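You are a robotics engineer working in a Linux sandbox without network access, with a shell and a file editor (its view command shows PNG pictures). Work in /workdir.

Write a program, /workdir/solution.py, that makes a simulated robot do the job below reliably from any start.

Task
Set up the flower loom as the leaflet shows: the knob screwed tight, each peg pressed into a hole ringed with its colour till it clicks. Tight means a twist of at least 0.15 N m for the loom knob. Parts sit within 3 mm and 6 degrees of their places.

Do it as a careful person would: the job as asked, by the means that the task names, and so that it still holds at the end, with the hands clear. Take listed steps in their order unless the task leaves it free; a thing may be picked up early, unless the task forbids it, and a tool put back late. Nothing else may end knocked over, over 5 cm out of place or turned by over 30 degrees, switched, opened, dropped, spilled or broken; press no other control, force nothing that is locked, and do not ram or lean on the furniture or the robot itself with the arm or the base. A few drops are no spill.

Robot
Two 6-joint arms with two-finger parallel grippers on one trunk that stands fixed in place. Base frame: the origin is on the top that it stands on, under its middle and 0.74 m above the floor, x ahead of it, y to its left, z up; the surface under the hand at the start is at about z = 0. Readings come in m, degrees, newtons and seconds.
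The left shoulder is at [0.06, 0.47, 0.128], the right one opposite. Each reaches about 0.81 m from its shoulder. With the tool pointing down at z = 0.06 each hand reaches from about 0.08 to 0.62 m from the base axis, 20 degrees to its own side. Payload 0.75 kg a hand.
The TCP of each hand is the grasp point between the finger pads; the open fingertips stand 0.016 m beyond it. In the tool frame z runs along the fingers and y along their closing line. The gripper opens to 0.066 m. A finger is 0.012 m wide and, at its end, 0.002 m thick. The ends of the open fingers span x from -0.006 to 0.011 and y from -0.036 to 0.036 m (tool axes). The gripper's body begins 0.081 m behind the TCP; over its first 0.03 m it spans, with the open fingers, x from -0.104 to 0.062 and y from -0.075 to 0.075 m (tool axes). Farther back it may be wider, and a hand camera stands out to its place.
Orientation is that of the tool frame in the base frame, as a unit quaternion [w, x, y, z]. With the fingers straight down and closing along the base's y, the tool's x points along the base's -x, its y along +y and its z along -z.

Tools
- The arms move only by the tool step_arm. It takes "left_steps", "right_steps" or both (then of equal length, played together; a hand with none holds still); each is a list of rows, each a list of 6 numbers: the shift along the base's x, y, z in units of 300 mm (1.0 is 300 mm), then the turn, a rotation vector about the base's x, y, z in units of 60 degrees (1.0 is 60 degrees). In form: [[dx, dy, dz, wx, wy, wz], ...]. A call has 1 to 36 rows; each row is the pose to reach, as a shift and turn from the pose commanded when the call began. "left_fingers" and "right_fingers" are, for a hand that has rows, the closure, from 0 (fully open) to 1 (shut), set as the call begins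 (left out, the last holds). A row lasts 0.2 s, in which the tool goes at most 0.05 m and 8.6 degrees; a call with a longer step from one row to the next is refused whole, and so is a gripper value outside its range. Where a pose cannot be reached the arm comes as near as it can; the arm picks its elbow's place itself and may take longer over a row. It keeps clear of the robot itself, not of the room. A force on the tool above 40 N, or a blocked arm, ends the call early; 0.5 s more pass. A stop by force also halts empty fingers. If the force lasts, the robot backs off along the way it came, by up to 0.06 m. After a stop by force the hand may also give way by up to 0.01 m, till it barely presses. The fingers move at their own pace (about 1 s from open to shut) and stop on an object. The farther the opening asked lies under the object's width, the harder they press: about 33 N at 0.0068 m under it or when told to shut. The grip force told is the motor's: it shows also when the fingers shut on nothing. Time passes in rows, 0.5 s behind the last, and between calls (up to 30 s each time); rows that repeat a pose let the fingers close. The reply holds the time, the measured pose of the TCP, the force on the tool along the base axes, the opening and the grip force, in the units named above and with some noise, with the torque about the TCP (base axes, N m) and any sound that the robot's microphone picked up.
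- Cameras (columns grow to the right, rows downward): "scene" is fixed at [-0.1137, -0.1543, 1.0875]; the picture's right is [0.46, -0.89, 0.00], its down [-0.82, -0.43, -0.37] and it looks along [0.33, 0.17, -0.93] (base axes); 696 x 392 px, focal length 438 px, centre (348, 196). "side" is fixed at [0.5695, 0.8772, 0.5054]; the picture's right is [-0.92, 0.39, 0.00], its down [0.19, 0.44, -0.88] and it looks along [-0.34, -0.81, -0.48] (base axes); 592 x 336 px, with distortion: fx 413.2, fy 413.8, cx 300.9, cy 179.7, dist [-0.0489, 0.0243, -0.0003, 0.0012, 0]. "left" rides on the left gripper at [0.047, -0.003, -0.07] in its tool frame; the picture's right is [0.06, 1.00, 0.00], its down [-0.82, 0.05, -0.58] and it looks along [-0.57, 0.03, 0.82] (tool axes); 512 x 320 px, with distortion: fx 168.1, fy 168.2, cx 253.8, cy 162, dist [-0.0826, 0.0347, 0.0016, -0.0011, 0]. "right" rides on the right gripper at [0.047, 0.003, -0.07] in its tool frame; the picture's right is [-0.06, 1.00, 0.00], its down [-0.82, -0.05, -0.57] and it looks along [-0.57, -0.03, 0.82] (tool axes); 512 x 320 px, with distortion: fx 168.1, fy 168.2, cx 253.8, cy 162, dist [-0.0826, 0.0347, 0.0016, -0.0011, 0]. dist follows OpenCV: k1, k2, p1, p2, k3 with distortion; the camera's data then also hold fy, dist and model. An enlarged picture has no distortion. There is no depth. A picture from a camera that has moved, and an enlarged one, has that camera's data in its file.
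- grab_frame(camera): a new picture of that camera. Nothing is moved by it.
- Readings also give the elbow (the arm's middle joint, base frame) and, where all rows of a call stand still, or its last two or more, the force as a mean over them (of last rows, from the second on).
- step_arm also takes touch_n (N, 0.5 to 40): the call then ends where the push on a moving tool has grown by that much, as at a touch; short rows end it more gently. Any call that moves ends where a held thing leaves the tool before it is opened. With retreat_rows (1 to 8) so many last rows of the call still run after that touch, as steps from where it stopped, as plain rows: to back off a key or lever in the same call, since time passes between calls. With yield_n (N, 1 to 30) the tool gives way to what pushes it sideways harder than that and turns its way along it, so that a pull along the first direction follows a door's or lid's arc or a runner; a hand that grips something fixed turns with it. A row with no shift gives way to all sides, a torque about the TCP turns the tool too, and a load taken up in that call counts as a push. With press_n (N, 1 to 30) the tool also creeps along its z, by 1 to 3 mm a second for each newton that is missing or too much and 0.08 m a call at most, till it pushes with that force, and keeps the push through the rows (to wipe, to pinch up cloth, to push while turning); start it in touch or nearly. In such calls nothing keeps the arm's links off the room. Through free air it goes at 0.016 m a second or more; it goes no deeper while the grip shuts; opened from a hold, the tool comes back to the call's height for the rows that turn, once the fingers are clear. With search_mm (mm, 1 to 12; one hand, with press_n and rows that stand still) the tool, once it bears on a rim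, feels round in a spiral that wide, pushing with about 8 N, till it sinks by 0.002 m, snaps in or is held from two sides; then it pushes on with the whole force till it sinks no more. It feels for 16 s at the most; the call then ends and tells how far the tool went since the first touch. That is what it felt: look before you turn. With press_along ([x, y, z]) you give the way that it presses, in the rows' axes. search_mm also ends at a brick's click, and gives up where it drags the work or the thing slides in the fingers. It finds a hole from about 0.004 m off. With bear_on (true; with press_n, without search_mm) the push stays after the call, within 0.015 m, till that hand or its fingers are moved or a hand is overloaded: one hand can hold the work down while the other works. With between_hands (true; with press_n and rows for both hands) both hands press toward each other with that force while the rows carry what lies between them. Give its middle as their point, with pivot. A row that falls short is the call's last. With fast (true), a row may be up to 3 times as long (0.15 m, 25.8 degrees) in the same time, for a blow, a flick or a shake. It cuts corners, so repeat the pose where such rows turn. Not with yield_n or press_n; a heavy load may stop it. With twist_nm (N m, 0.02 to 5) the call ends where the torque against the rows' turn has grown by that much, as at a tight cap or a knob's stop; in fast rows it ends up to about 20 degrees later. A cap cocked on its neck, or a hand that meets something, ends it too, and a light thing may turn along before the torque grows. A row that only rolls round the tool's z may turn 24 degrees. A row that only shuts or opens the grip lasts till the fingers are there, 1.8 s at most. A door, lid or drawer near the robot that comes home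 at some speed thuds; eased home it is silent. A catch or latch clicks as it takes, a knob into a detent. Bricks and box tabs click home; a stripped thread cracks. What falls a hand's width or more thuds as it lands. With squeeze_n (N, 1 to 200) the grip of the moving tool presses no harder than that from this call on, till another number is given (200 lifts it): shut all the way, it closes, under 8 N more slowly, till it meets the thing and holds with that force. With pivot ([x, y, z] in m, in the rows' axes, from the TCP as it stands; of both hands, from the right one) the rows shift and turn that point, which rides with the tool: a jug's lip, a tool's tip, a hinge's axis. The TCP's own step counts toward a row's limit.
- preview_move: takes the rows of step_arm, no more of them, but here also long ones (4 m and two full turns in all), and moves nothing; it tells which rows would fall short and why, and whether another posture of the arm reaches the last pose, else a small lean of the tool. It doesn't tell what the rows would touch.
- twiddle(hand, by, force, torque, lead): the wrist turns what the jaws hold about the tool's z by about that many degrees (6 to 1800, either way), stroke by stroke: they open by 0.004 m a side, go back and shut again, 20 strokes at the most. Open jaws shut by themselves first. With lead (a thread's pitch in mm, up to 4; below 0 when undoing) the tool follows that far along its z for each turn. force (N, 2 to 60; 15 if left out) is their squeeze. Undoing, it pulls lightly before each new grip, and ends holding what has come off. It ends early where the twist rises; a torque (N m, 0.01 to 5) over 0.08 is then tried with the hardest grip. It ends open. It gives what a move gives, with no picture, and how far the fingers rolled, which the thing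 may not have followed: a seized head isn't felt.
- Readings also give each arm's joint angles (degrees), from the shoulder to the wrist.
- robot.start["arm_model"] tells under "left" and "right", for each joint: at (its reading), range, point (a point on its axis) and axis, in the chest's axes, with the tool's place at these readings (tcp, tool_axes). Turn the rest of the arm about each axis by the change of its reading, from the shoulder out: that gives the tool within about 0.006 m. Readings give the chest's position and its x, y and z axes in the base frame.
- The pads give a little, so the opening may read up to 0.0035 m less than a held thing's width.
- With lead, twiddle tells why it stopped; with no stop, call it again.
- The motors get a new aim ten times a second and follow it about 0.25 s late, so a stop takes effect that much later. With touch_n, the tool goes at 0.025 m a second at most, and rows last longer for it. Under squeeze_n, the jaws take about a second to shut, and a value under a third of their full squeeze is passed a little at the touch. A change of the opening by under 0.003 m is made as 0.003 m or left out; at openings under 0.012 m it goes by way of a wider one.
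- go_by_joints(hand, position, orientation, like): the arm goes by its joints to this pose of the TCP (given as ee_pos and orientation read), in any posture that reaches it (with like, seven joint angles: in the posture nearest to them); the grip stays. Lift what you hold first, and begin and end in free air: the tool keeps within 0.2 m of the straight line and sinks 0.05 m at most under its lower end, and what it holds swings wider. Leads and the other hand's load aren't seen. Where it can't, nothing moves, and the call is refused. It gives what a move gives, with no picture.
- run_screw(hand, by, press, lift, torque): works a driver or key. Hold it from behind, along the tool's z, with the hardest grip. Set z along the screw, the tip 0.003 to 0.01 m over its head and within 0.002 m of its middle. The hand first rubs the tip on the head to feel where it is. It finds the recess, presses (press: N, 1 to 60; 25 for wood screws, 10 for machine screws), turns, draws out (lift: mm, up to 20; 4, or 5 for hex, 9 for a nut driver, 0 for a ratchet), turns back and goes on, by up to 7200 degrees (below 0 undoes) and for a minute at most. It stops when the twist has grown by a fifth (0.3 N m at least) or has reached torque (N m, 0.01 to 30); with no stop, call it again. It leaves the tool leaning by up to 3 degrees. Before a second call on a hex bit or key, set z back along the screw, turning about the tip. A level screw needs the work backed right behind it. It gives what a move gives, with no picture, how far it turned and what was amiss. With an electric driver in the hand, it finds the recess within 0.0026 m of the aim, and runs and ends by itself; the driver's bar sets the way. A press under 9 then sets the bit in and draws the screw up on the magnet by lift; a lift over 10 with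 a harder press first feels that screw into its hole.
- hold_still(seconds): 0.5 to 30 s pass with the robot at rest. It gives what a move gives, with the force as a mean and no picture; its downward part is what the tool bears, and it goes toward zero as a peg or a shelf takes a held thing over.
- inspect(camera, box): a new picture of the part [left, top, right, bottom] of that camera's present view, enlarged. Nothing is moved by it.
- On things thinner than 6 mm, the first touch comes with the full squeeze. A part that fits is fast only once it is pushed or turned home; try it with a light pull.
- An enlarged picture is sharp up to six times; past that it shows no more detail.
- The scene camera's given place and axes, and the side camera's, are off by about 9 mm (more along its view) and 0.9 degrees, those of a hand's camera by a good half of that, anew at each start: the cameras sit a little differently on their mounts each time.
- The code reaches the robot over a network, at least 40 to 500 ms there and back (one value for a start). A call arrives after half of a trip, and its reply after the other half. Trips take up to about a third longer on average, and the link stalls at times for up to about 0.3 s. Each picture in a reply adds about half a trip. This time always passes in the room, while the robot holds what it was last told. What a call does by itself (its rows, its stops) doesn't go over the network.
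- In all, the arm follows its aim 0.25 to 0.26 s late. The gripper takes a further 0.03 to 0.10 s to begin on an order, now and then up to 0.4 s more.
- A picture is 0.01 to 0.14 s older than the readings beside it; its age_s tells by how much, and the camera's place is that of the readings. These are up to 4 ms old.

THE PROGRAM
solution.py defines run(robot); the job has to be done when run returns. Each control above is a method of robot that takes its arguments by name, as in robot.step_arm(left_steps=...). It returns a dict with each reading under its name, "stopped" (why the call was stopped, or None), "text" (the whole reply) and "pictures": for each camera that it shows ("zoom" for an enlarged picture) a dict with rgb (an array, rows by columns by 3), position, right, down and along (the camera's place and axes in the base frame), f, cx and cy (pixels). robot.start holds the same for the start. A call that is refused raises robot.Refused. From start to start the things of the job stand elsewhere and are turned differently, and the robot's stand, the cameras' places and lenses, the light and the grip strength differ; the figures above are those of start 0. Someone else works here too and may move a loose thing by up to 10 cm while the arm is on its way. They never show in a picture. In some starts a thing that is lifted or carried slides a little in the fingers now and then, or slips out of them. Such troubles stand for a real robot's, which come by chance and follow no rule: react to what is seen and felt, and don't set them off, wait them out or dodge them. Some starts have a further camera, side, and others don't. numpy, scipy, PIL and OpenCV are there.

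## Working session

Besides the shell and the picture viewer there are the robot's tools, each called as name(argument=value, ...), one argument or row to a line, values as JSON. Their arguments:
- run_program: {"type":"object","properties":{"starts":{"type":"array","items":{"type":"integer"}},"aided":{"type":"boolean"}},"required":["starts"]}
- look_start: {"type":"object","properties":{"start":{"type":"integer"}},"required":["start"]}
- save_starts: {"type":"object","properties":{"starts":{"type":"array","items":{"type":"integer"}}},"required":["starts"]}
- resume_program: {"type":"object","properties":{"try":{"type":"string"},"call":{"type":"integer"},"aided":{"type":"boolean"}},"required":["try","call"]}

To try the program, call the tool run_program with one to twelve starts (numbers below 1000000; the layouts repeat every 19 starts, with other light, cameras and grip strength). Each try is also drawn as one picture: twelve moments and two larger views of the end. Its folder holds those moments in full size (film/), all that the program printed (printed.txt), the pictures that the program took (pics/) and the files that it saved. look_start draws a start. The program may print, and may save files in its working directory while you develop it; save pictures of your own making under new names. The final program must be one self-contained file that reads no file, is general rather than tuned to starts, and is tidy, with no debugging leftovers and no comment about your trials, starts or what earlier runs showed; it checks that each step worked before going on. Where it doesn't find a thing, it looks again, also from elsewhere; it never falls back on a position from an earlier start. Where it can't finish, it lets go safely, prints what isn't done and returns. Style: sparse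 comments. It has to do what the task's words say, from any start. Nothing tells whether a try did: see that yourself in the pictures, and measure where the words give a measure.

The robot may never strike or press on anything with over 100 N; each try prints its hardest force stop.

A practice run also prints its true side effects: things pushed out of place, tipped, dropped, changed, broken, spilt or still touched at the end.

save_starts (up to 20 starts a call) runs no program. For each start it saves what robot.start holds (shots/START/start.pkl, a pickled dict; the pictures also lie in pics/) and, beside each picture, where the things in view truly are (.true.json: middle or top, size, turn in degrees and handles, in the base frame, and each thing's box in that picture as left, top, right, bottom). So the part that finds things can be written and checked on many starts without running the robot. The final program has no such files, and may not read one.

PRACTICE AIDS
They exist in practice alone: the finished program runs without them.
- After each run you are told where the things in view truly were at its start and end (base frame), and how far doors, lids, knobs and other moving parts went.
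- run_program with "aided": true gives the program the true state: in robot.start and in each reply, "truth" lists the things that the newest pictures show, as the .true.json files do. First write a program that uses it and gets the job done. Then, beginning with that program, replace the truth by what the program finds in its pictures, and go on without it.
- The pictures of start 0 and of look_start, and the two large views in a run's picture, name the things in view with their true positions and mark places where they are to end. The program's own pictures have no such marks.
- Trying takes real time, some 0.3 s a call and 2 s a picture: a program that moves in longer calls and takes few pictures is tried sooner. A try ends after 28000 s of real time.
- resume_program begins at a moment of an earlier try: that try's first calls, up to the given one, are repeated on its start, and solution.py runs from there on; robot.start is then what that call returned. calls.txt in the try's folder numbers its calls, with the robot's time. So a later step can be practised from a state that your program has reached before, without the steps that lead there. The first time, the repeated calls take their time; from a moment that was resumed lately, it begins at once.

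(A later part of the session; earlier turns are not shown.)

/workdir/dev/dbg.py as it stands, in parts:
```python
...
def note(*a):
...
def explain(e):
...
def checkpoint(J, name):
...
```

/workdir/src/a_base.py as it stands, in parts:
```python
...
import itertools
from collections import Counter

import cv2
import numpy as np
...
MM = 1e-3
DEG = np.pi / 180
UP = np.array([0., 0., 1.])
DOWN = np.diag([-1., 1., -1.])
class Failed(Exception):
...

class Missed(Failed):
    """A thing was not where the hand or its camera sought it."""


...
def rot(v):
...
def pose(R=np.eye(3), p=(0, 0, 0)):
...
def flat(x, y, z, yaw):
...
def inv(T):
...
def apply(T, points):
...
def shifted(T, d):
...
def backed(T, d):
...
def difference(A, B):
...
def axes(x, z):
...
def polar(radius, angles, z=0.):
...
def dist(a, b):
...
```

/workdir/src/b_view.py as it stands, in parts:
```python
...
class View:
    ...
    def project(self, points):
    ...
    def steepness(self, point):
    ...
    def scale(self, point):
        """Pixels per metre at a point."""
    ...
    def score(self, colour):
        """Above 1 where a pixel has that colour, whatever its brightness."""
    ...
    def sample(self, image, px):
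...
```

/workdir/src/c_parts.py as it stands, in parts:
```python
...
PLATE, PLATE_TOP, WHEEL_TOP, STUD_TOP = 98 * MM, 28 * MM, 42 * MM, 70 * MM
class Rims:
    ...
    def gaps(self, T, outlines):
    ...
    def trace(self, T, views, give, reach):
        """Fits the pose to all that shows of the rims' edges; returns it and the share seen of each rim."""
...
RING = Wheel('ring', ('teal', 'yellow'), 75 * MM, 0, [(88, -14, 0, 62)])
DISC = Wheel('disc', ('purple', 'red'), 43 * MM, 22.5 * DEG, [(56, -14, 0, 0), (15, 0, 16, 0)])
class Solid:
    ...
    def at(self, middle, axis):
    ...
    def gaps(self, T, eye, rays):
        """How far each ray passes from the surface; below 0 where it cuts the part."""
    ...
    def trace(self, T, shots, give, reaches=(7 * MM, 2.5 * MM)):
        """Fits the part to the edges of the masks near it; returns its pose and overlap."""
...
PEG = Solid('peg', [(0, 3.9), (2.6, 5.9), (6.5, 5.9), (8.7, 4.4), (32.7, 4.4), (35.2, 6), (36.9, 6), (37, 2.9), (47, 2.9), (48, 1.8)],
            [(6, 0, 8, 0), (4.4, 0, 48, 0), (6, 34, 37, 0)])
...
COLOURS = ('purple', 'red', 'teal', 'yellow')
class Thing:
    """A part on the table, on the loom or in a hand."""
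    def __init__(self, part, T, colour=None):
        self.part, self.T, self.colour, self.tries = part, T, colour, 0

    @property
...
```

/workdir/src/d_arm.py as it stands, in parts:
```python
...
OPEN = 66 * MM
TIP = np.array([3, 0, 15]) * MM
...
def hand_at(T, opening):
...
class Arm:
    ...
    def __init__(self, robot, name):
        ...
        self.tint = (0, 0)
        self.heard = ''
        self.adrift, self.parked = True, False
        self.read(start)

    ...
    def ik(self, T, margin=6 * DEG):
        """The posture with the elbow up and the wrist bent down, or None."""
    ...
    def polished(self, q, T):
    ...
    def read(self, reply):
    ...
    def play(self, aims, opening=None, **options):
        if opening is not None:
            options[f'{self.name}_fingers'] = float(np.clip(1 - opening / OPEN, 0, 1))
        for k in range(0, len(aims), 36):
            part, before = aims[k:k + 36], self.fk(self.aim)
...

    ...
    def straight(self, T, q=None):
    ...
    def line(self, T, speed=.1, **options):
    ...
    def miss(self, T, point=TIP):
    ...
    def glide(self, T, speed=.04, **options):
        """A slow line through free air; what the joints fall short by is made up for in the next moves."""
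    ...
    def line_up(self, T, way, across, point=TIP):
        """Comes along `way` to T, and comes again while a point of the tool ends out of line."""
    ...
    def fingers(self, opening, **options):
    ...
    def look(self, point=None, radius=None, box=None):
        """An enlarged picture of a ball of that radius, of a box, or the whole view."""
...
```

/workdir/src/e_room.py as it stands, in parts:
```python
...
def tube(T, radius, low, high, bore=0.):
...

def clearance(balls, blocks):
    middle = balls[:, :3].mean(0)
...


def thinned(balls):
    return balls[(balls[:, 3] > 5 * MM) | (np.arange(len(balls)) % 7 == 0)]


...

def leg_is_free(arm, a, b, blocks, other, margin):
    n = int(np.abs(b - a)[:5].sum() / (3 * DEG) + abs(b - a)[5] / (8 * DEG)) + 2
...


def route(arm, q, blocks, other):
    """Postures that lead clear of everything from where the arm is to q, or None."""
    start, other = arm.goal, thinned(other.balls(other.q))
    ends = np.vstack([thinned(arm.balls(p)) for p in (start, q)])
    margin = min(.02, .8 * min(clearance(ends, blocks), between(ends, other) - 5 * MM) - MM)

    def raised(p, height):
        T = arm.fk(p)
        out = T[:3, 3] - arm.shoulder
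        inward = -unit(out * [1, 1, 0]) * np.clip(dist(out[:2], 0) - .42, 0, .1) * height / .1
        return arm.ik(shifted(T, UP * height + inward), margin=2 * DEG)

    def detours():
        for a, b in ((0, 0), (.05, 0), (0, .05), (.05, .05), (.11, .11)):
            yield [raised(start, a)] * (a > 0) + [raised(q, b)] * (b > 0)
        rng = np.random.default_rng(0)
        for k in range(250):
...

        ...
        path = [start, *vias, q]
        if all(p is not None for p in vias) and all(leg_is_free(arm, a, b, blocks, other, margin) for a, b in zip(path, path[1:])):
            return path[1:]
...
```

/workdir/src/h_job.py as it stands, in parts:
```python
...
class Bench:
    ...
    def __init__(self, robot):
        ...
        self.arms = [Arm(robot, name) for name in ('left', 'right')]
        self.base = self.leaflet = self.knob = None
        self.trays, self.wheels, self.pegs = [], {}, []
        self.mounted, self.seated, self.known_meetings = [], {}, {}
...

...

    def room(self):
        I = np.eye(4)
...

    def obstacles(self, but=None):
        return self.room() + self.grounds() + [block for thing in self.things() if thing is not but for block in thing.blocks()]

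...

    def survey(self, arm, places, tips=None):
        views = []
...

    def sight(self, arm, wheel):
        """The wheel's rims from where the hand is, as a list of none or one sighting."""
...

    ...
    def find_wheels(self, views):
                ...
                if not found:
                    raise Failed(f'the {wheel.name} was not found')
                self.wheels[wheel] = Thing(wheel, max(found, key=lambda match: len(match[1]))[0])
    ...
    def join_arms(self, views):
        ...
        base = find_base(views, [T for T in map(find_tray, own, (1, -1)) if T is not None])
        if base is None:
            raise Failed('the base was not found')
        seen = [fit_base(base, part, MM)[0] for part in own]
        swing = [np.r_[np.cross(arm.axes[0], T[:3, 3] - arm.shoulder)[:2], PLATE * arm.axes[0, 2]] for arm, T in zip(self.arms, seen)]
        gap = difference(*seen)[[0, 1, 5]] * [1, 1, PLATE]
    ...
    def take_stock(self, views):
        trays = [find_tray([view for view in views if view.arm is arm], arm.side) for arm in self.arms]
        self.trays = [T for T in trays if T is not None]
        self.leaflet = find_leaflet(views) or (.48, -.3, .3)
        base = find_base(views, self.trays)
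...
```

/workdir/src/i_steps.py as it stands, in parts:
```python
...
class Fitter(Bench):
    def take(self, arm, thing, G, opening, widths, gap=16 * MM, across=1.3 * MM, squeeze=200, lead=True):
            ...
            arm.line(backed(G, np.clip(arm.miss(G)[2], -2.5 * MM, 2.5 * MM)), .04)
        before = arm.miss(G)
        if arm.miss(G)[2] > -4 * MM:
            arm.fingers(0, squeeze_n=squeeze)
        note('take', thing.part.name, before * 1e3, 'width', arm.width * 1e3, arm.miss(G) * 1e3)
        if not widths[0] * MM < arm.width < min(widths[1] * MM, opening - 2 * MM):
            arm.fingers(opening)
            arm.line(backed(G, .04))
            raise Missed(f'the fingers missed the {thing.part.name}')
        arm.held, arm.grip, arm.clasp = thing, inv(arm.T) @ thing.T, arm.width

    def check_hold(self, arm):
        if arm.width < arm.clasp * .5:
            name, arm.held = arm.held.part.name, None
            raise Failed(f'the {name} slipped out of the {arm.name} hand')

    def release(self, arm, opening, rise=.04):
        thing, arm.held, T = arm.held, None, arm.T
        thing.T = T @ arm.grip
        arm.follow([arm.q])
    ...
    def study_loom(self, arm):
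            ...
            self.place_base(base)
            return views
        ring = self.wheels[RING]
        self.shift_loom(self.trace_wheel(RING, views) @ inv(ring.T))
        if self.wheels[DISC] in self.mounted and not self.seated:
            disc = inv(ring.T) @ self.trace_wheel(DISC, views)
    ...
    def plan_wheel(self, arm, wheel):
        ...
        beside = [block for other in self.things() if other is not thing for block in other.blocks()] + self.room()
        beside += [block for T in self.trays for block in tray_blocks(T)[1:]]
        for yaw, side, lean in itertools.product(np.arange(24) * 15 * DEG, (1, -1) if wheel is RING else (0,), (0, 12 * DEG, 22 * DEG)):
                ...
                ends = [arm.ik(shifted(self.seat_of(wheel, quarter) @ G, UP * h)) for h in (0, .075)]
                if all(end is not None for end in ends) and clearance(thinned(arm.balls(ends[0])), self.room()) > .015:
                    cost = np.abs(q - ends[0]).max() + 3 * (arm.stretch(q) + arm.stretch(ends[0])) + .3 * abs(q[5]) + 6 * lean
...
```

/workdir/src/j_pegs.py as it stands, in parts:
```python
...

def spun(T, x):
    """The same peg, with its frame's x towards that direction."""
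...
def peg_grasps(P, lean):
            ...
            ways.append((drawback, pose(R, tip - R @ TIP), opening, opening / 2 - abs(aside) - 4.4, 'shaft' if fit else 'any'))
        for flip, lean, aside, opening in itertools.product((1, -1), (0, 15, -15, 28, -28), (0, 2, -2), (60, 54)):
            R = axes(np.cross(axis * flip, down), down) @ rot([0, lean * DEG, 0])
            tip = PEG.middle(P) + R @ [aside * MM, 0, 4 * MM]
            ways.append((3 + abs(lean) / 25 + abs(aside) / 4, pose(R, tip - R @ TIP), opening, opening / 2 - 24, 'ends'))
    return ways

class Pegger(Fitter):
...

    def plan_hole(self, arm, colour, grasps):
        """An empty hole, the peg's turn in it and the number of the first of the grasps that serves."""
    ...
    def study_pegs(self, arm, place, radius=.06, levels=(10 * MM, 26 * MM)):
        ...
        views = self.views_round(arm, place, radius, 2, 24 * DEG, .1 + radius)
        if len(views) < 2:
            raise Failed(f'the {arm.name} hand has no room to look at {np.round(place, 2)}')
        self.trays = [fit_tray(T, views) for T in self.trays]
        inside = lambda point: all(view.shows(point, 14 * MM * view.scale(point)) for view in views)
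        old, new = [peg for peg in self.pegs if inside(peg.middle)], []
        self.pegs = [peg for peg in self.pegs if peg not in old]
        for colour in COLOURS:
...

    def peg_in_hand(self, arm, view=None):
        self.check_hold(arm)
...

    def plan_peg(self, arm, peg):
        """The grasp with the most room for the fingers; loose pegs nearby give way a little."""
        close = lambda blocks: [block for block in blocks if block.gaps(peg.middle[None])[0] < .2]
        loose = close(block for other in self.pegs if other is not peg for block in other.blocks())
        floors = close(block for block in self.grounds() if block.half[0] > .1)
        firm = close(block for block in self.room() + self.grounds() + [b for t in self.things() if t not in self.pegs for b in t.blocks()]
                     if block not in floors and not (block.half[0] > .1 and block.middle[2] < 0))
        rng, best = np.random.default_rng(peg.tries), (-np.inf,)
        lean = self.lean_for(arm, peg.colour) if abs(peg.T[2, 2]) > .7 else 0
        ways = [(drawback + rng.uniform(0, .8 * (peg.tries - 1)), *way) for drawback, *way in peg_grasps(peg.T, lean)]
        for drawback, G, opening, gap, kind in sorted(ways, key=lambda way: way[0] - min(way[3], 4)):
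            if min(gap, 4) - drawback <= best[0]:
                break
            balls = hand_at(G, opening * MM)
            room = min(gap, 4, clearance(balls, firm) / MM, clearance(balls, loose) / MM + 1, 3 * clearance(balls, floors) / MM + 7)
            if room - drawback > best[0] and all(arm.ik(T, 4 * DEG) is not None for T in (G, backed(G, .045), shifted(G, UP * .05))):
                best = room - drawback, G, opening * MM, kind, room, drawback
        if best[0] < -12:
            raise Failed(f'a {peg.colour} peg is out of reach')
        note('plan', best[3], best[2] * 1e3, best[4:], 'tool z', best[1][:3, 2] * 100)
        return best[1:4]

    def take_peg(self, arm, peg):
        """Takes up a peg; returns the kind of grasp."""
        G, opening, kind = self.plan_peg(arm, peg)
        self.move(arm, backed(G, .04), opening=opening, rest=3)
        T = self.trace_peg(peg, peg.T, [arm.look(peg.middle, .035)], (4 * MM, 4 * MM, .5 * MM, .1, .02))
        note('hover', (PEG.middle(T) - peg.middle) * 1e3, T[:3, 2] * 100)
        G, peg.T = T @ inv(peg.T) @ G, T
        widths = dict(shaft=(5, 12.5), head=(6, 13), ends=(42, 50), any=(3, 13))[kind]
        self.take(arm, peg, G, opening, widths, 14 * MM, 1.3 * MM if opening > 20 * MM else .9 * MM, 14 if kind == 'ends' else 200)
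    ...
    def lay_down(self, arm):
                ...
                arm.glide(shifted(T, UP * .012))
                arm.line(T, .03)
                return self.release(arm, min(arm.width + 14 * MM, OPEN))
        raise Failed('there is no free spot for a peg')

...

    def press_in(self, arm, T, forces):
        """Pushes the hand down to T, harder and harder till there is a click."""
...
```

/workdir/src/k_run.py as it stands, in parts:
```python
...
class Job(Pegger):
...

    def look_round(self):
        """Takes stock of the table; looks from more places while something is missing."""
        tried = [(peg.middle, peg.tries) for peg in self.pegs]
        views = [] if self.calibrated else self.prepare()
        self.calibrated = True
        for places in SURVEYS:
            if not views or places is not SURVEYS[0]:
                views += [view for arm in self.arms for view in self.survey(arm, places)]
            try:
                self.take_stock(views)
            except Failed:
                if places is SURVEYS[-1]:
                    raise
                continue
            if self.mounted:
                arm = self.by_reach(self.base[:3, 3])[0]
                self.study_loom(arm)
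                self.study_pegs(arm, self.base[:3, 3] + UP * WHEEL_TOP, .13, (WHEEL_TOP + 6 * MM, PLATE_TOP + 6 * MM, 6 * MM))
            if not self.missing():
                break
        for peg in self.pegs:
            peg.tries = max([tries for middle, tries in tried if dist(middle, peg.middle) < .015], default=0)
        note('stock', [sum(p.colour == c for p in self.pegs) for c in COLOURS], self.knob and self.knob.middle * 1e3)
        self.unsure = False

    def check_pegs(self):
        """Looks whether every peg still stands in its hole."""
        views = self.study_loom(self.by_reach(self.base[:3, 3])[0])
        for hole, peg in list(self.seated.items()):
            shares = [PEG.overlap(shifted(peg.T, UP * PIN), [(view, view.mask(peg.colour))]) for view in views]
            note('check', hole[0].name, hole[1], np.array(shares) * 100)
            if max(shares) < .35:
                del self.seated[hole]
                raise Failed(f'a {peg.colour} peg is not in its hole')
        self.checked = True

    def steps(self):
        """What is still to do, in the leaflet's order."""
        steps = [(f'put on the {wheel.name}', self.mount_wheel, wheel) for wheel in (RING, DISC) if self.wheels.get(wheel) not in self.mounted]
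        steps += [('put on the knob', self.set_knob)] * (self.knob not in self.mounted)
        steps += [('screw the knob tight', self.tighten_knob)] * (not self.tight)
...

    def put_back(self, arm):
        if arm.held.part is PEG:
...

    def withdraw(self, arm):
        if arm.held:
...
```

```bash
cd /workdir && cp -r src dev/src_024 && python3 - <<'E'
def edit(p, *pairs):
    s=open(p).read()
    for a,b in pairs:
        assert s.count(a)==1, (p,a,s.count(a))
        s=s.replace(a,b)
    open(p,'w').write(s)
def between(p, start, end, new):
    s=open(p).read()
    a=s.index(start); b=s.index(end,a) if end else len(s)
    open(p,'w').write(s[:a]+new+s[b:])

edit('src/a_base.py', ('''class Missed(Failed):
    """A thing was not where the hand or its camera sought it."""
''','''class Lost(Failed):
    """A thing has to be sought all over the table."""
'''))

edit('src/c_parts.py', ('''        self.part, self.T, self.colour, self.tries = part, T, colour, 0
''','''        self.part, self.T, self.colour = part, T, colour
        self.tried, self.presses, self.clicked = [], 0, False
'''))

between('src/e_room.py','def clearance(balls','def thinned','''def clearances(balls, blocks):
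    middle = balls[:, :3].mean(0)
    reach = (dist(balls[:, :3], middle) + balls[:, 3]).max() + .04
    return np.array([(b.gaps(balls[:, :3]) - balls[:, 3]).min() if dist(b.middle, middle) < reach + b.size else .04 for b in blocks])


def clearance(balls, blocks):
    return clearances(balls, blocks).min(initial=.04)


''')
between('src/e_room.py','def leg_is_free','    def raised','''def route(arm, q, blocks, other):
    """Postures that lead clear of everything from where the arm is to q, or None."""
    start, other = arm.goal, thinned(other.balls(other.q))

    def room(postures):
        balls = np.vstack([thinned(arm.balls(p)) for p in postures])
        return np.r_[clearances(balls, blocks), between(balls, other) - 5 * MM]

    ends = room([start, q])
    margins = np.minimum(.02, np.minimum(.8 * ends, ends) - MM)

    def free(a, b):
        n = int(np.abs(b - a)[:5].sum() / (3 * DEG) + abs(b - a)[5] / (8 * DEG)) + 2
        return all((room(part) >= margins).all() for part in np.array_split(np.linspace(a, b, n + 1)[1:], max(1, n // 6)))

''')
edit('src/e_room.py', ('all(leg_is_free(arm, a, b, blocks, other, margin) for a, b in zip(path, path[1:]))','all(map(free, path, path[1:]))'))

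edit('src/d_arm.py', ('''        self.heard = ''
''','''        self.heard, self.gripping = '', False
'''), ('''            options[f'{self.name}_fingers'] = float(np.clip(1 - opening / OPEN, 0, 1))
''','''            options[f'{self.name}_fingers'], self.gripping = float(np.clip(1 - opening / OPEN, 0, 1)), opening == 0
'''))

between('src/h_job.py','    def room(self):','    def obstacles','''    def stands(self):
        """The robot's own fixed parts, with the berth that it gives them."""
        eye = self.scene_camera
        feet = [tube(flat(*arm.shoulder[:2], 0, 0), r, 0, top) for arm in self.arms for r, top in ((.113, .093), (.056, .157))]
        return feet + [tube(np.eye(4), .05, 0, .3), tube(pose(axes([1, 0, 0], eye)), .05, 0, dist(eye, 0))]

    def room(self):
        I = np.eye(4)
        x, low, high = self.leaflet or (.48, -.3, .3)
        blocks = [box(I, (.7, -1, 0), (1, 1, 1)), box(I, (-1, -1, 0), (1, -.63, 1)), box(I, (.5, -1, .52), (1, 1, 1)),
                  box(pose(rot([0, -55 * DEG, 0]), (x - 4 * MM, 0, 0)), (0, low - 4 * MM, -.2), (.4, high + 4 * MM, 0))]
        return blocks + [box(I, (-.2, -.6, 0), (.7, .6, .08))] * (self.base is None)

''')
edit('src/h_job.py',
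 ('return self.room() + self.grounds() + [block','return self.room() + self.stands() + self.grounds() + [block'),
 ('''        self.base = self.leaflet = self.knob = None
''','''        self.scene_camera = np.array(robot.start['pictures']['scene']['position'])
        self.chance = np.random.default_rng(0)
        self.base = self.leaflet = self.knob = None
'''),
 ('''                    break
        return views

    def survey''','''                    break
        if len(views) < 2:
            raise Failed(f'the {arm.name} hand has no room to look at {np.round(place_text(point), 2)}')
        return views

    def survey'''.replace('np.round(place_text(point), 2)','np.round(point, 2)')),
 ('''        self.trays = [T for T in trays if T is not None]
''','''        self.trays = max([T for T in trays if T is not None], self.trays, key=len)
'''),
 ('''        if base is None:
            raise Failed('the base was not found')
        self.place_base(base)
''','''        if base is not None and (self.base is None or dist(base[:3, 3], self.base[:3, 3]) < .15):
            self.place_base(base)
        if self.base is None:
            raise Lost('the base was not found')
'''),
 ("raise Failed(f'the {wheel.name} was not found')","raise Lost(f'the {wheel.name} was not found')"),
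)
between('src/h_job.py','    def survey(','    def sight','''    def survey(self, arm, places, tips=None, spread=0.):
        views, blocks = [], self.obstacles()
        for x, y, yaw, lean in places:
            R = rot([0, lean * DEG, 0]) @ rot(UP * yaw * DEG * arm.side) @ DOWN
            poses = (pose(R, (x, y * arm.side, .235) + self.chance.uniform(-1, 1, 3) * [1, 1, .3] * (spread + k * 3 * MM)) for k in range(20))
            for T in itertools.islice((T for T in poses if self.fits(arm, T, .015, blocks) is not None), 1):
                self.move(arm, T, opening=OPEN, rest=3)
                views += [arm.look(box=(left, 0, left + .45, .45)) for left in (.11, .44)]
                if tips is not None:
                    tips.append(arm.look(apply(arm.T, CORNER), 34 * MM))
        self.move(arm, pose(rot([-25 * DEG * arm.side, 0, 0]) @ rot(UP * -80 * DEG * arm.side) @ DOWN, (.3, .13 * arm.side, .25)), rest=3)
        views.append(arm.look(box=(.2, 0, .8, .6)))
        self.park(arm)
        return views

''')

between('src/i_steps.py','        before = arm.miss(G)','    def release','''        before = arm.miss(G)
        if dist(arm.miss(G), 0) > 4.5 * MM:
            note('take blocked', before * 1e3)
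            raise Failed(f'the fingers did not get to the {thing.part.name}')
        arm.fingers(0, squeeze_n=squeeze)
        note('take', thing.part.name, before * 1e3, 'width', arm.width * 1e3, arm.miss(G) * 1e3)
        if not widths[0] * MM < arm.width < widths[1] * MM:
            raise Failed(f'the fingers missed the {thing.part.name}')
        arm.held, arm.grip, arm.clasp = thing, inv(arm.T) @ thing.T, arm.width

    def check_hold(self, arm):
        if arm.width < arm.clasp / 2:
            thing, arm.held = arm.held, None
            if thing.part is PEG:
                thing.T = PEG.at(PEG.middle(arm.T @ arm.grip) * [1, 1, 0] + UP * 10 * MM, [1, 0, 0])
            raise (Failed if thing.part is PEG else Lost)(f'the {thing.part.name} slipped out of the {arm.name} hand')

''')
s=open('src/i_steps.py').read()
import re
s=re.sub(r"raise Failed\((f?'the [^']*(is not where it was|was not found|is not on the stud|does not lie flat on the base)')\)", r"raise Lost(\1)", s)
s=s.replace("for T in self.trays for block in tray_blocks(T)[1:]]","for T in self.trays for block in tray_blocks(T)[1:]]")
s=s.replace("clearance(thinned(arm.balls(ends[0])), self.room()) > .015","clearance(thinned(arm.balls(ends[0])), self.room() + self.stands()) > .015")
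open('src/i_steps.py','w').write(s)
E
grep -n "Lost\|Missed" src/*.py
```

```text
src/a_base.py:21:class Lost(Failed):
src/h_job.py:155:                    raise Lost(f'the {wheel.name} was not found')
src/h_job.py:235:            raise Lost('the base was not found')
src/i_steps.py:34:            raise (Failed if thing.part is PEG else Lost)(f'the {thing.part.name} slipped out of the {arm.name} hand')
src/i_steps.py:67:            raise Lost(f'the {wheel.name} is not where it was')
src/i_steps.py:81:                raise Lost('the base is not where it was')
src/i_steps.py:99:            raise Lost('the loom is not where it was')
src/i_steps.py:149:            raise Lost(f'the {wheel.name} is not where it was')
src/i_steps.py:168:            raise Lost(f'the {wheel.name} does not lie flat on the base')
src/i_steps.py:178:            raise Lost('the knob is not where it was')
src/i_steps.py:209:            raise Lost('the knob was not found')
src/i_steps.py:217:            raise Lost('the knob is not where it was')
src/i_steps.py:249:            raise Lost('the knob is not on the stud')
src/j_pegs.py:92:            raise Missed(f'a {peg.colour} peg is not where it should be')
src/j_pegs.py:267:            except Missed:
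```

```bash
cd /workdir && cat > dev/ed.py <<'E'
def edit(p, *pairs):
    p='/workdir/src/'+p; s=open(p).read()
    for a,b in pairs:
        assert s.count(a)==1, (p,a,s.count(a))
        s=s.replace(a,b)
    open(p,'w').write(s)
def between(p, start, end, new):
    p='/workdir/src/'+p; s=open(p).read()
    assert s.count(start)==1, (p,start,s.count(start))
    a=s.index(start); b=s.index(end,a+1) if end else len(s)
    open(p,'w').write(s[:a]+new+s[b:])
E
cd dev && python3 - <<'E'
from ed import *
edit('j_pegs.py', ('''        for flip, lean, aside, opening in itertools.product((1, -1), (0, 15, -15, 28, -28), (0, 2, -2), (60, 54)):
            R = axes(np.cross(axis * flip, down), down) @ rot([0, lean * DEG, 0])
            tip = PEG.middle(P) + R @ [aside * MM, 0, 4 * MM]
            ways.append((3 + abs(lean) / 25 + abs(aside) / 4, pose(R, tip - R @ TIP), opening, opening / 2 - 24, 'ends'))
''','''        for flip, skew, lean, aside, (opening, ahead) in itertools.product(
                (1, -1), (0, 7, -7, 14, -14), (0, 15, -15, 28, -28), (0, 2, -2), ((60, 0), (54, 0), (58, 3), (58, -3))):
            R = axes(np.cross(axis * flip, down), down) @ rot(UP * skew * DEG)
            tip = PEG.middle(P) + R @ [aside * MM, ahead * MM, (4 - abs(lean) / 20) * MM]
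            R = R @ rot([0, lean * DEG, 0])
            drawback = 3 + abs(lean) / 25 + abs(aside) / 4 + abs(skew) / 14
            ways.append((drawback, pose(R, tip - R @ TIP), opening, opening / 2 - abs(ahead) - 24, 'ends'))
'''),
('''def spun(T, x):''','''def head_touch(lean):
    """The shut hand, in the frame of a peg on whose head it presses."""
    R = rot([0, -lean, 0])
    return pose(R, -R @ (CORNER - [1.5 * MM, 0, 0]))


def spun(T, x=(1, 0, 0)):'''))

between('j_pegs.py','    def plan_hole(','    def peg_in_hand','''    def plan_hole(self, arm, holes, grasps):
        """One of the holes, the peg's turn in it and the number of the first of the grasps that serves."""
        for hole in sorted(holes, key=lambda hole: dist(self.peg_seat(hole)[:2, 3], arm.shoulder[:2])):
            blocks = self.obstacles(self.seated.get(hole))
            facing = np.arctan2(*(self.peg_seat(hole)[:3, 3] - arm.shoulder)[1::-1])
            for margin, (k, G), swing in itertools.product((9 * DEG, 3 * DEG), enumerate(grasps), (0, 20, -20, 40, -40, 70, -70)):
                T = self.peg_seat(hole, facing + swing * DEG) @ G
                if all(arm.ik(shifted(T, UP * h), margin) is not None for h in (0, .06)) and clearance(hand_at(T, 24 * MM), blocks) > 3 * MM:
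                    return hole, facing + swing * DEG, k
        raise Failed(f'the {arm.name} hand cannot reach the hole')

    def lean_for(self, arm, colour):
        return LEANS[self.plan_hole(arm, self.holes(colour), [head_grasp(lean) for lean in LEANS])[2]]

    def note_peg(self, peg):
        """Enters a peg as loose, or as standing in its hole."""
        for hole in self.holes(peg.colour):
            if dist(peg.middle, PEG.middle(self.peg_seat(hole))) < 7 * MM and peg.T[2, 2] < -.95:
                peg.T, self.seated[hole] = self.peg_seat(hole), peg
                return
        self.pegs.append(peg)

    def study_pegs(self, arm, place, radius=.06):
        """Looks at a place from two sides and takes the pegs there anew; returns those seen well."""
        views = self.views_round(arm, place, radius, 2, 24 * DEG, .1 + radius)
        self.trays = [fit_tray(T, views) for T in self.trays]
        levels = np.array([10, 26] + [48, 34] * bool(dist(place[:2], self.base[:2, 3]) < PLATE + radius)) * MM

        def inside(peg):
            away = dist(peg.middle[:2], place[:2])
            clear = all(view.clear(peg.middle, 14 * MM * view.scale(peg.middle)) and view.steepness(peg.middle) > .6 for view in views)
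            return away < .02 or away < radius and clear

        old = sorted(filter(inside, self.pegs), key=lambda peg: dist(peg.middle, place))
        self.pegs = rest = [peg for peg in self.pegs if peg not in old]
        new = []
        for colour in COLOURS:
            known = [peg for peg in old if peg.colour == colour]
            for T in find_pegs(self.peg_shots(views, colour, rest), (.02, .02, .01, 1, .4), [peg.T for peg in known], levels):
                peg = Thing(PEG, T, colour)
                peg.tried = [G for other in known if dist(other.middle, peg.middle) < .02 for G in other.tried]
                new += [peg] * (inside(peg) or all(dist(other.middle, peg.middle) > .03 for other in rest if other.colour == colour))
        note('pegs', *[f'{p.colour} {p.middle * 1e3} {p.T[:3, 2] * 100}' for p in new], 'before', len(old))
        for peg in new:
            self.note_peg(peg)
        return [peg for peg in new if inside(peg) and peg in self.pegs]

    def trace_peg(self, peg, T, views, give, reaches=(6 * MM, 2 * MM)):
        shots = self.peg_shots(views, peg.colour, [other for other in self.pegs if other is not peg])
        T, overlap = PEG.trace(T, shots, give, reaches)
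        if overlap < .55:
            raise Failed(f'a {peg.colour} peg is not where it should be')
        return T

''')

between('j_pegs.py','    def plan_peg(','    def take_peg','''    def plan_peg(self, arm, peg):
        """The grasp with the most room for the fingers, other than those tried; loose pegs nearby give way a little."""
        close = lambda blocks: [block for block in blocks if block.gaps(peg.middle[None])[0] < .2]
        grounds, stands = close(self.grounds()), close(self.stands())
        floors = [block for block in grounds if block.half[0] > .09]
        loose = close(block for other in self.pegs if other is not peg for block in other.blocks())
        firm = close(self.room() + [block for thing in self.things() if thing not in self.pegs for block in thing.blocks()])
        firm += [block for block in grounds if block not in floors]
        lean = self.lean_for(arm, peg.colour) if abs(peg.T[2, 2]) > .7 else 0
        ways = [(drawback + 2.5 * sum(dist(difference(G, T)[3:], 0) < 20 * DEG for T in peg.tried), G, *way)
                for drawback, G, *way in peg_grasps(peg.T, lean)]
        best = (-20,)
        for drawback, G, opening, gap, kind in sorted(ways, key=lambda way: way[0] - min(way[3], 4)):
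            if min(gap, 4) - drawback <= best[0]:
                break
            balls = hand_at(G, opening * MM)
            hard, soft, floor, berth = (clearance(balls, blocks) / MM for blocks in (firm, loose, floors, stands))
            room = min(gap, 4, hard, 3 * hard - 3, soft + 1, 3 * floor + 7, berth / 2)
            if room - drawback > best[0] and all(arm.ik(T, 4 * DEG) is not None for T in (G, backed(G, .045), shifted(G, UP * .05))):
                best = room - drawback, G, opening * MM, kind, np.array([gap, hard, soft, floor, berth]), drawback
        if len(best) == 1:
            raise Failed(f'a {peg.colour} peg is out of reach')
        note('plan', best[3], best[2] * 1e3, *best[4:], 'tool z', best[1][:3, 2] * 100)
        return best[1:4]

''')
edit('j_pegs.py', ('''        G, opening, kind = self.plan_peg(arm, peg)
''','''        peg.tried.append(np.eye(4))
        G, opening, kind = self.plan_peg(arm, peg)
        peg.tried[-1] = G
'''), ("ends=(42, 50)","ends=(41, 50)"),
('''                arm.line(T, .03)
                return self.release(arm, min(arm.width + 14 * MM, OPEN))''','''                arm.line(T, .03)
                arm.held.tried = []
                return self.release(arm, min(arm.width + 14 * MM, OPEN))'''))

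between('j_pegs.py','    def press_in(',None,'''    def press(self, arm, T, forces, done=lambda: False):
        """Pushes the hand down to T, harder and harder till there is a click."""
        q = arm.polished(arm.ik(T, DEG), T)
        with suppress(Stopped):
            for force in forces:
                if 'snap' in arm.heard or done():
                    break
                arm.lean(q, -force * UP, rest=3)
                note('  press', force, (arm.T - T)[:3, 3] * 1e3, arm.force, arm.width * 1e3, arm.heard)

    def push_in(self, arm, T):
        """Feels the held peg's pin into its hole and pushes it towards the hand's pose T; False if it met the rim."""
        pin = apply(arm.grip, UP * PEG.length)
        height = lambda: (apply(arm.T, pin) - apply(T, pin))[2]
        arm.line_up(shifted(T, UP * (PIN + 4 * MM)), -UP, MM, pin)
        for rim in np.array([9.6, 8.2, 7]) * MM:
            arm.line(shifted(T, UP * max(min(height(), PIN) - 4 * MM, 0)), .03)
            note('  feel', (apply(arm.T, pin) - apply(T, pin)) * 1e3, arm.force, arm.heard)
            if height() > rim:
                return False
            if height() < 4.5 * MM:
                break
        self.press(arm, shifted(arm.T, -UP * height()), (7, 12, 17, 22), lambda: height() < -3 * MM)
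        return True

    def seat_peg(self, arm):
        peg = arm.held
        self.peg_in_hand(arm)
        if arm.grip[2, 2] < .6:
            raise Failed('a peg lies badly in the fingers')
        hole, yaw, _ = self.plan_hole(arm, self.holes(peg.colour), [inv(spun(arm.grip))])
        over = lambda height: shifted(self.peg_seat(hole, yaw), UP * height) @ inv(spun(arm.grip))
        self.move(arm, over(PIN + .047), rest=3)
        self.follow_loom(arm.look(apply(self.peg_seat(hole), UP * PEG.length), .07))
        for aside in GROPING[:8]:
            arm.glide(over(PIN + .022), .06, rest=3)
            view = arm.look(apply(self.peg_seat(hole), UP * 18 * MM), .045)
            self.follow_loom(view, .8)
            self.peg_in_hand(arm, view)
            arm.heard = ''
            inside = self.push_in(arm, shifted(over(0), aside))
            peg.clicked = 'snap' in arm.heard
            if inside and not peg.clicked:
                self.peg_in_hand(arm)
                off = apply(arm.T @ arm.grip, UP * PEG.length) - apply(self.peg_seat(hole), UP * PEG.length)
                inside = off[2] < 6 * MM and dist(off[:2], 0) < 5 * MM and (arm.T @ arm.grip)[2, 2] < -.98
            note('seated', hole[0].name, hole[1], inside, peg.clicked, (apply(arm.T @ arm.grip, UP * PEG.length) - apply(self.peg_seat(hole), UP * PEG.length)) * 1e3)
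            if inside or peg.clicked:
                self.pegs.remove(peg)
                self.seated[hole], peg.presses, arm.grip = peg, 0, inv(arm.T) @ self.peg_seat(hole)
                return self.release(arm, 24 * MM)
            arm.line(shifted(arm.T, UP * .014), .06, rest=0)
        raise Failed('a peg does not go into its hole')

    def check_peg(self, hole, views):
        """Looks whether a peg stands in its hole; if not, it is taken for loose again."""
        peg = self.seated[hole]
        points = apply(peg.T, np.vstack([polar(2.5 * MM, np.arange(4) * np.pi / 2, s * MM) for s in (2, 6, 12)]))
        shares = [(view.sample(view.score(peg.colour), view.project(points)) > 1).mean() for view in views if view.clear(points[0])]
        note('check', hole[0].name, hole[1], np.array(shares) * 100)
        if max(shares, default=1) < .4:
            self.pegs.append(self.seated.pop(hole))
            raise Failed(f'a {peg.colour} peg is not in its hole')

    def press_home(self, hole):
        """Presses a peg that has not clicked yet with the shut fingertips."""
        peg, touches = self.seated[hole], [head_touch(lean) for lean in LEANS]
        arm = self.by_reach(peg.middle)[0]
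        _, yaw, k = self.plan_hole(arm, [hole], touches)
        over = lambda height: shifted(self.peg_seat(hole, yaw), UP * height) @ touches[k]
        self.move(arm, over(.05), opening=OPEN, rest=3)
        view = arm.look(peg.middle, .06)
        self.follow_loom(view, .8)
        self.check_peg(hole, [view])
        arm.glide(over(.025), opening=0)
        arm.line_up(over(.012), -UP, MM)
        arm.heard, peg.presses = '', peg.presses + 1
        arm.line(over(0), .03)
        self.press(arm, over(0), (6, 12, 18, 24, 29)[:2 + peg.presses])
        peg.clicked = 'snap' in arm.heard
        arm.line(shifted(arm.T, UP * .04), opening=24 * MM)

    def fit_peg(self, colour):
        """Puts in one peg of that colour; one that lies awkwardly is only laid down elsewhere."""
        loose = [peg for peg in self.pegs if peg.colour == colour]
        if not loose:
            raise Lost(f'no loose {colour} peg was found')
        peg = min(loose, key=lambda peg: (len(peg.tried), -peg.middle[2]))
        arm, place = self.by_reach(peg.middle)[0], peg.middle
        peg.tried = peg.tried + [np.eye(4)]
        found = [peg for peg in self.study_pegs(arm, place) if peg.colour == colour]
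        if not found:
            return self.study_pegs(arm, place, .13)
        kind = self.take_peg(arm, min(found, key=lambda peg: dist(peg.middle, place)))
        if kind in ('head', 'shaft'):
            self.seat_peg(arm if kind == 'head' else self.pass_peg(arm))
        else:
            self.lay_down(arm)
''')
edit('j_pegs.py', ('''        peg.tried.append(np.eye(4))
        G, opening, kind = self.plan_peg(arm, peg)
        peg.tried[-1] = G
''','''        G, opening, kind = self.plan_peg(arm, peg)
        peg.tried.append(G)
'''), ("        peg.tried = peg.tried + [np.eye(4)]\n", "        peg.visits += 1\n"),
 ("(len(peg.tried), -peg.middle[2])", "(peg.visits, -peg.middle[2])"),
 ('''                peg.tried = [G for other in known if dist(other.middle, peg.middle) < .02 for G in other.tried]
''','''                peg.inherit(known)
'''), ("                arm.held.tried = []\n", "                arm.held.visits, arm.held.tried = 0, []\n"))
edit('c_parts.py', ('''        self.tried, self.presses, self.clicked = [], 0, False
''','''        self.visits, self.tried, self.presses, self.clicked = 0, [], 0, False

    def inherit(self, things):
        """Takes over the attempts made at a thing that was seen in the same place before."""
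        for other in things:
            if other.colour == self.colour and dist(other.middle, self.middle) < .015:
                self.visits, self.tried = other.visits, other.tried
'''))
edit('a_base.py', ('from collections import Counter\n','from collections import Counter\nfrom contextlib import suppress\n'))

between('k_run.py','    def look_round','    def put_back','''    def look_round(self):
        """Takes stock of the table; looks from more places while something is missing."""
        before, spread = self.pegs, .025 * self.calibrated
        views = [] if self.calibrated else self.prepare()
        self.calibrated = True
        for places in SURVEYS:
            if not views or places is not SURVEYS[0]:
                views += [view for arm in self.arms for view in self.survey(arm, places, spread=spread)]
            try:
                self.take_stock(views)
                if self.mounted:
                    arm = self.by_reach(self.base[:3, 3])[0]
                    self.study_loom(arm)
                    if self.missing():
                        self.study_pegs(arm, self.base[:3, 3] + UP * WHEEL_TOP, .13)
            except Lost:
                if places is SURVEYS[-1]:
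                    raise
                continue
            if not self.missing():
                break
        for peg in self.pegs:
            peg.inherit(before)
        note('stock', [sum(p.colour == c for p in self.pegs) for c in COLOURS], self.knob and self.knob.middle * 1e3)
        self.unsure = False

    def check_pegs(self):
        views = self.study_loom(self.by_reach(self.base[:3, 3])[0])
        for hole in list(self.seated):
            self.check_peg(hole, views)
        self.checked = True

    def steps(self, presses=3):
        """What is still to do, in the leaflet's order; a peg that does not click is pressed so many times."""
        steps = [(f'put on the {wheel.name}', self.mount_wheel, wheel) for wheel in (RING, DISC) if self.wheels.get(wheel) not in self.mounted]
        steps += [('put on the knob', self.set_knob)] * (self.knob not in self.mounted)
        steps += [('screw the knob tight', self.tighten_knob)] * (not self.tight)
        for colour in COLOURS:
            own = [(hole, peg) for hole, peg in self.seated.items() if peg.colour == colour]
            steps += [(f'make {colour} peg {k + 1} click', self.press_home, hole)
                      for k, (hole, peg) in enumerate(own) if not peg.clicked and peg.presses < presses]
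            steps += [(f'press in {colour} peg {k + 1}', self.fit_peg, colour) for k in range(len(own), 4)]
        return steps + [('check the pegs', self.check_pegs)] * (not self.checked)

''')
between('k_run.py','    def withdraw',None,'''    def regrip(self, arm):
        arm.fingers(0)
        self.check_hold(arm)

    def withdraw(self, arm):
        if arm.gripping and not arm.held:
            arm.fingers(min(arm.width + 12 * MM, OPEN), squeeze_n=200)
        ways = [shifted(arm.T, UP * .04), backed(arm.T, .04)]
        for T in ways if arm.held else ways[::-1]:
            if not arm.parked and arm.straight(T):
                return arm.line(T, .06)

    def attempt(self, name, action, *what):
        try:
            action(*what)
            return True
        except Exception as trouble:
            print(f'Could not {name} this time: {trouble}.')
            explain(trouble)
            self.unsure |= isinstance(trouble, Lost)
            return False

    def clear_hands(self):
        """Puts down what the hands hold, and takes them out of the way."""
        for action in (self.regrip, self.withdraw, self.put_back, self.set_down_here, self.park):
            for arm in sorted(self.arms, key=lambda arm: bool(arm.held)):
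                if arm.held or action in (self.withdraw, self.park):
                    self.attempt(f'clear the {arm.name} hand', action, arm)

    def work(self):
        attempts = Counter()
        while self.steps():
            step = ('look round', self.look_round) if self.unsure else self.steps()[0]
            name = self.steps()[0][0]
            attempts[name] += 2 if self.unsure else 1
            if attempts[name] > 16:
                break
            note('STEP', step[0])
            if self.attempt(*step):
                checkpoint(self, step[0])
            else:
                self.unsure |= attempts[name] % 5 == 0
                self.clear_hands()
        self.clear_hands()


def run(robot):
    job = Job(robot)
    job.work()
    undone = [name for name, *_ in job.steps(presses=np.inf)]
    print('Not done: ' + '; '.join(undone) + '.' if undone else 'The loom is set up.')
''')
E
cd ..; grep -n "tries" src/*.py dev/dbg.py; cat dev/off.py dev/t15.py
```

```text
dev/dbg.py:55:        t.tries = getattr(t, 'tries', 0)
import sys,glob,pickle,types
src=''.join(open(f).read() for f in sorted(glob.glob('/workdir/src/*.py')))
exec(compile(src,'/workdir/solution.py','exec'),globals())
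from PIL import Image
exec(open('/workdir/dev/dbg.py').read(),globals())
def note(*a): print(*[np.round(x,2) if isinstance(x,(float,np.floating)) else x for x in a])
np.set_printoptions(suppress=True,linewidth=200,precision=2)
def arms_of(start):
    r=types.SimpleNamespace(start=start); return {h:Arm(r,h) for h in('left','right')}
def vload(d,A=None):
    a=A[d['arm']] if A and d['arm'] else None
    return View(d,d['T'],a,d['q'])
def M(ims,f,c,scale=1):
    ims=[cv2.resize(i,None,fx=scale,fy=scale,interpolation=cv2.INTER_AREA) for i in ims]
    h=max(i.shape[0] for i in ims); w=max(i.shape[1] for i in ims)
    ims=[np.pad(i,((0,h-i.shape[0]),(0,w-i.shape[1]),(0,0))) for i in ims]
    while len(ims)%c: ims.append(ims[0]*0)
    Image.fromarray(np.vstack([np.hstack(ims[k:k+c]) for k in range(0,len(ims),c)])).save('/workdir/v/'+f+'.png')
import sys,time; sys.path.insert(0,'/workdir/dev')
from off import *
for s in (0,15,8):
    J=restore(f'/workdir/runs/018_start{s}/d.pkl',None)
    for a in J.arms:
        for lean in LEANS[::3]:
            t=time.time(); M=J.meetings(a,lean); a.grip=inv(pose(axes([0,0,-1],[1,0,0]),UP*.025-axes([0,0,-1],[1,0,0])@(TIP-UP*.0045))); 
            try: T=J.plan_meeting(a,lean); print(a.name,lean/DEG,len(M),T[:3,3],T[:3,2],a.ik(T)/DEG,J.other(a).ik(T@spun(a.grip,UP)@head_grasp(lean))/DEG,round(time.time()-t,1))
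            except Failed as e: print(e,len(M))
        print([[round(J.lean_for(a,c)/DEG)] for c in COLOURS])
    for p in J.pegs:
        t=time.time(); p.tries=1; print(p.colour,p.middle*1e3,p.T[:3,2]*100,end=' ')
        try: J.plan_peg(J.by_reach(p.middle)[0],p)
        except Failed as e: print(e)
        if time.time()-t>2: print('   slow',round(time.time()-t,1))
```

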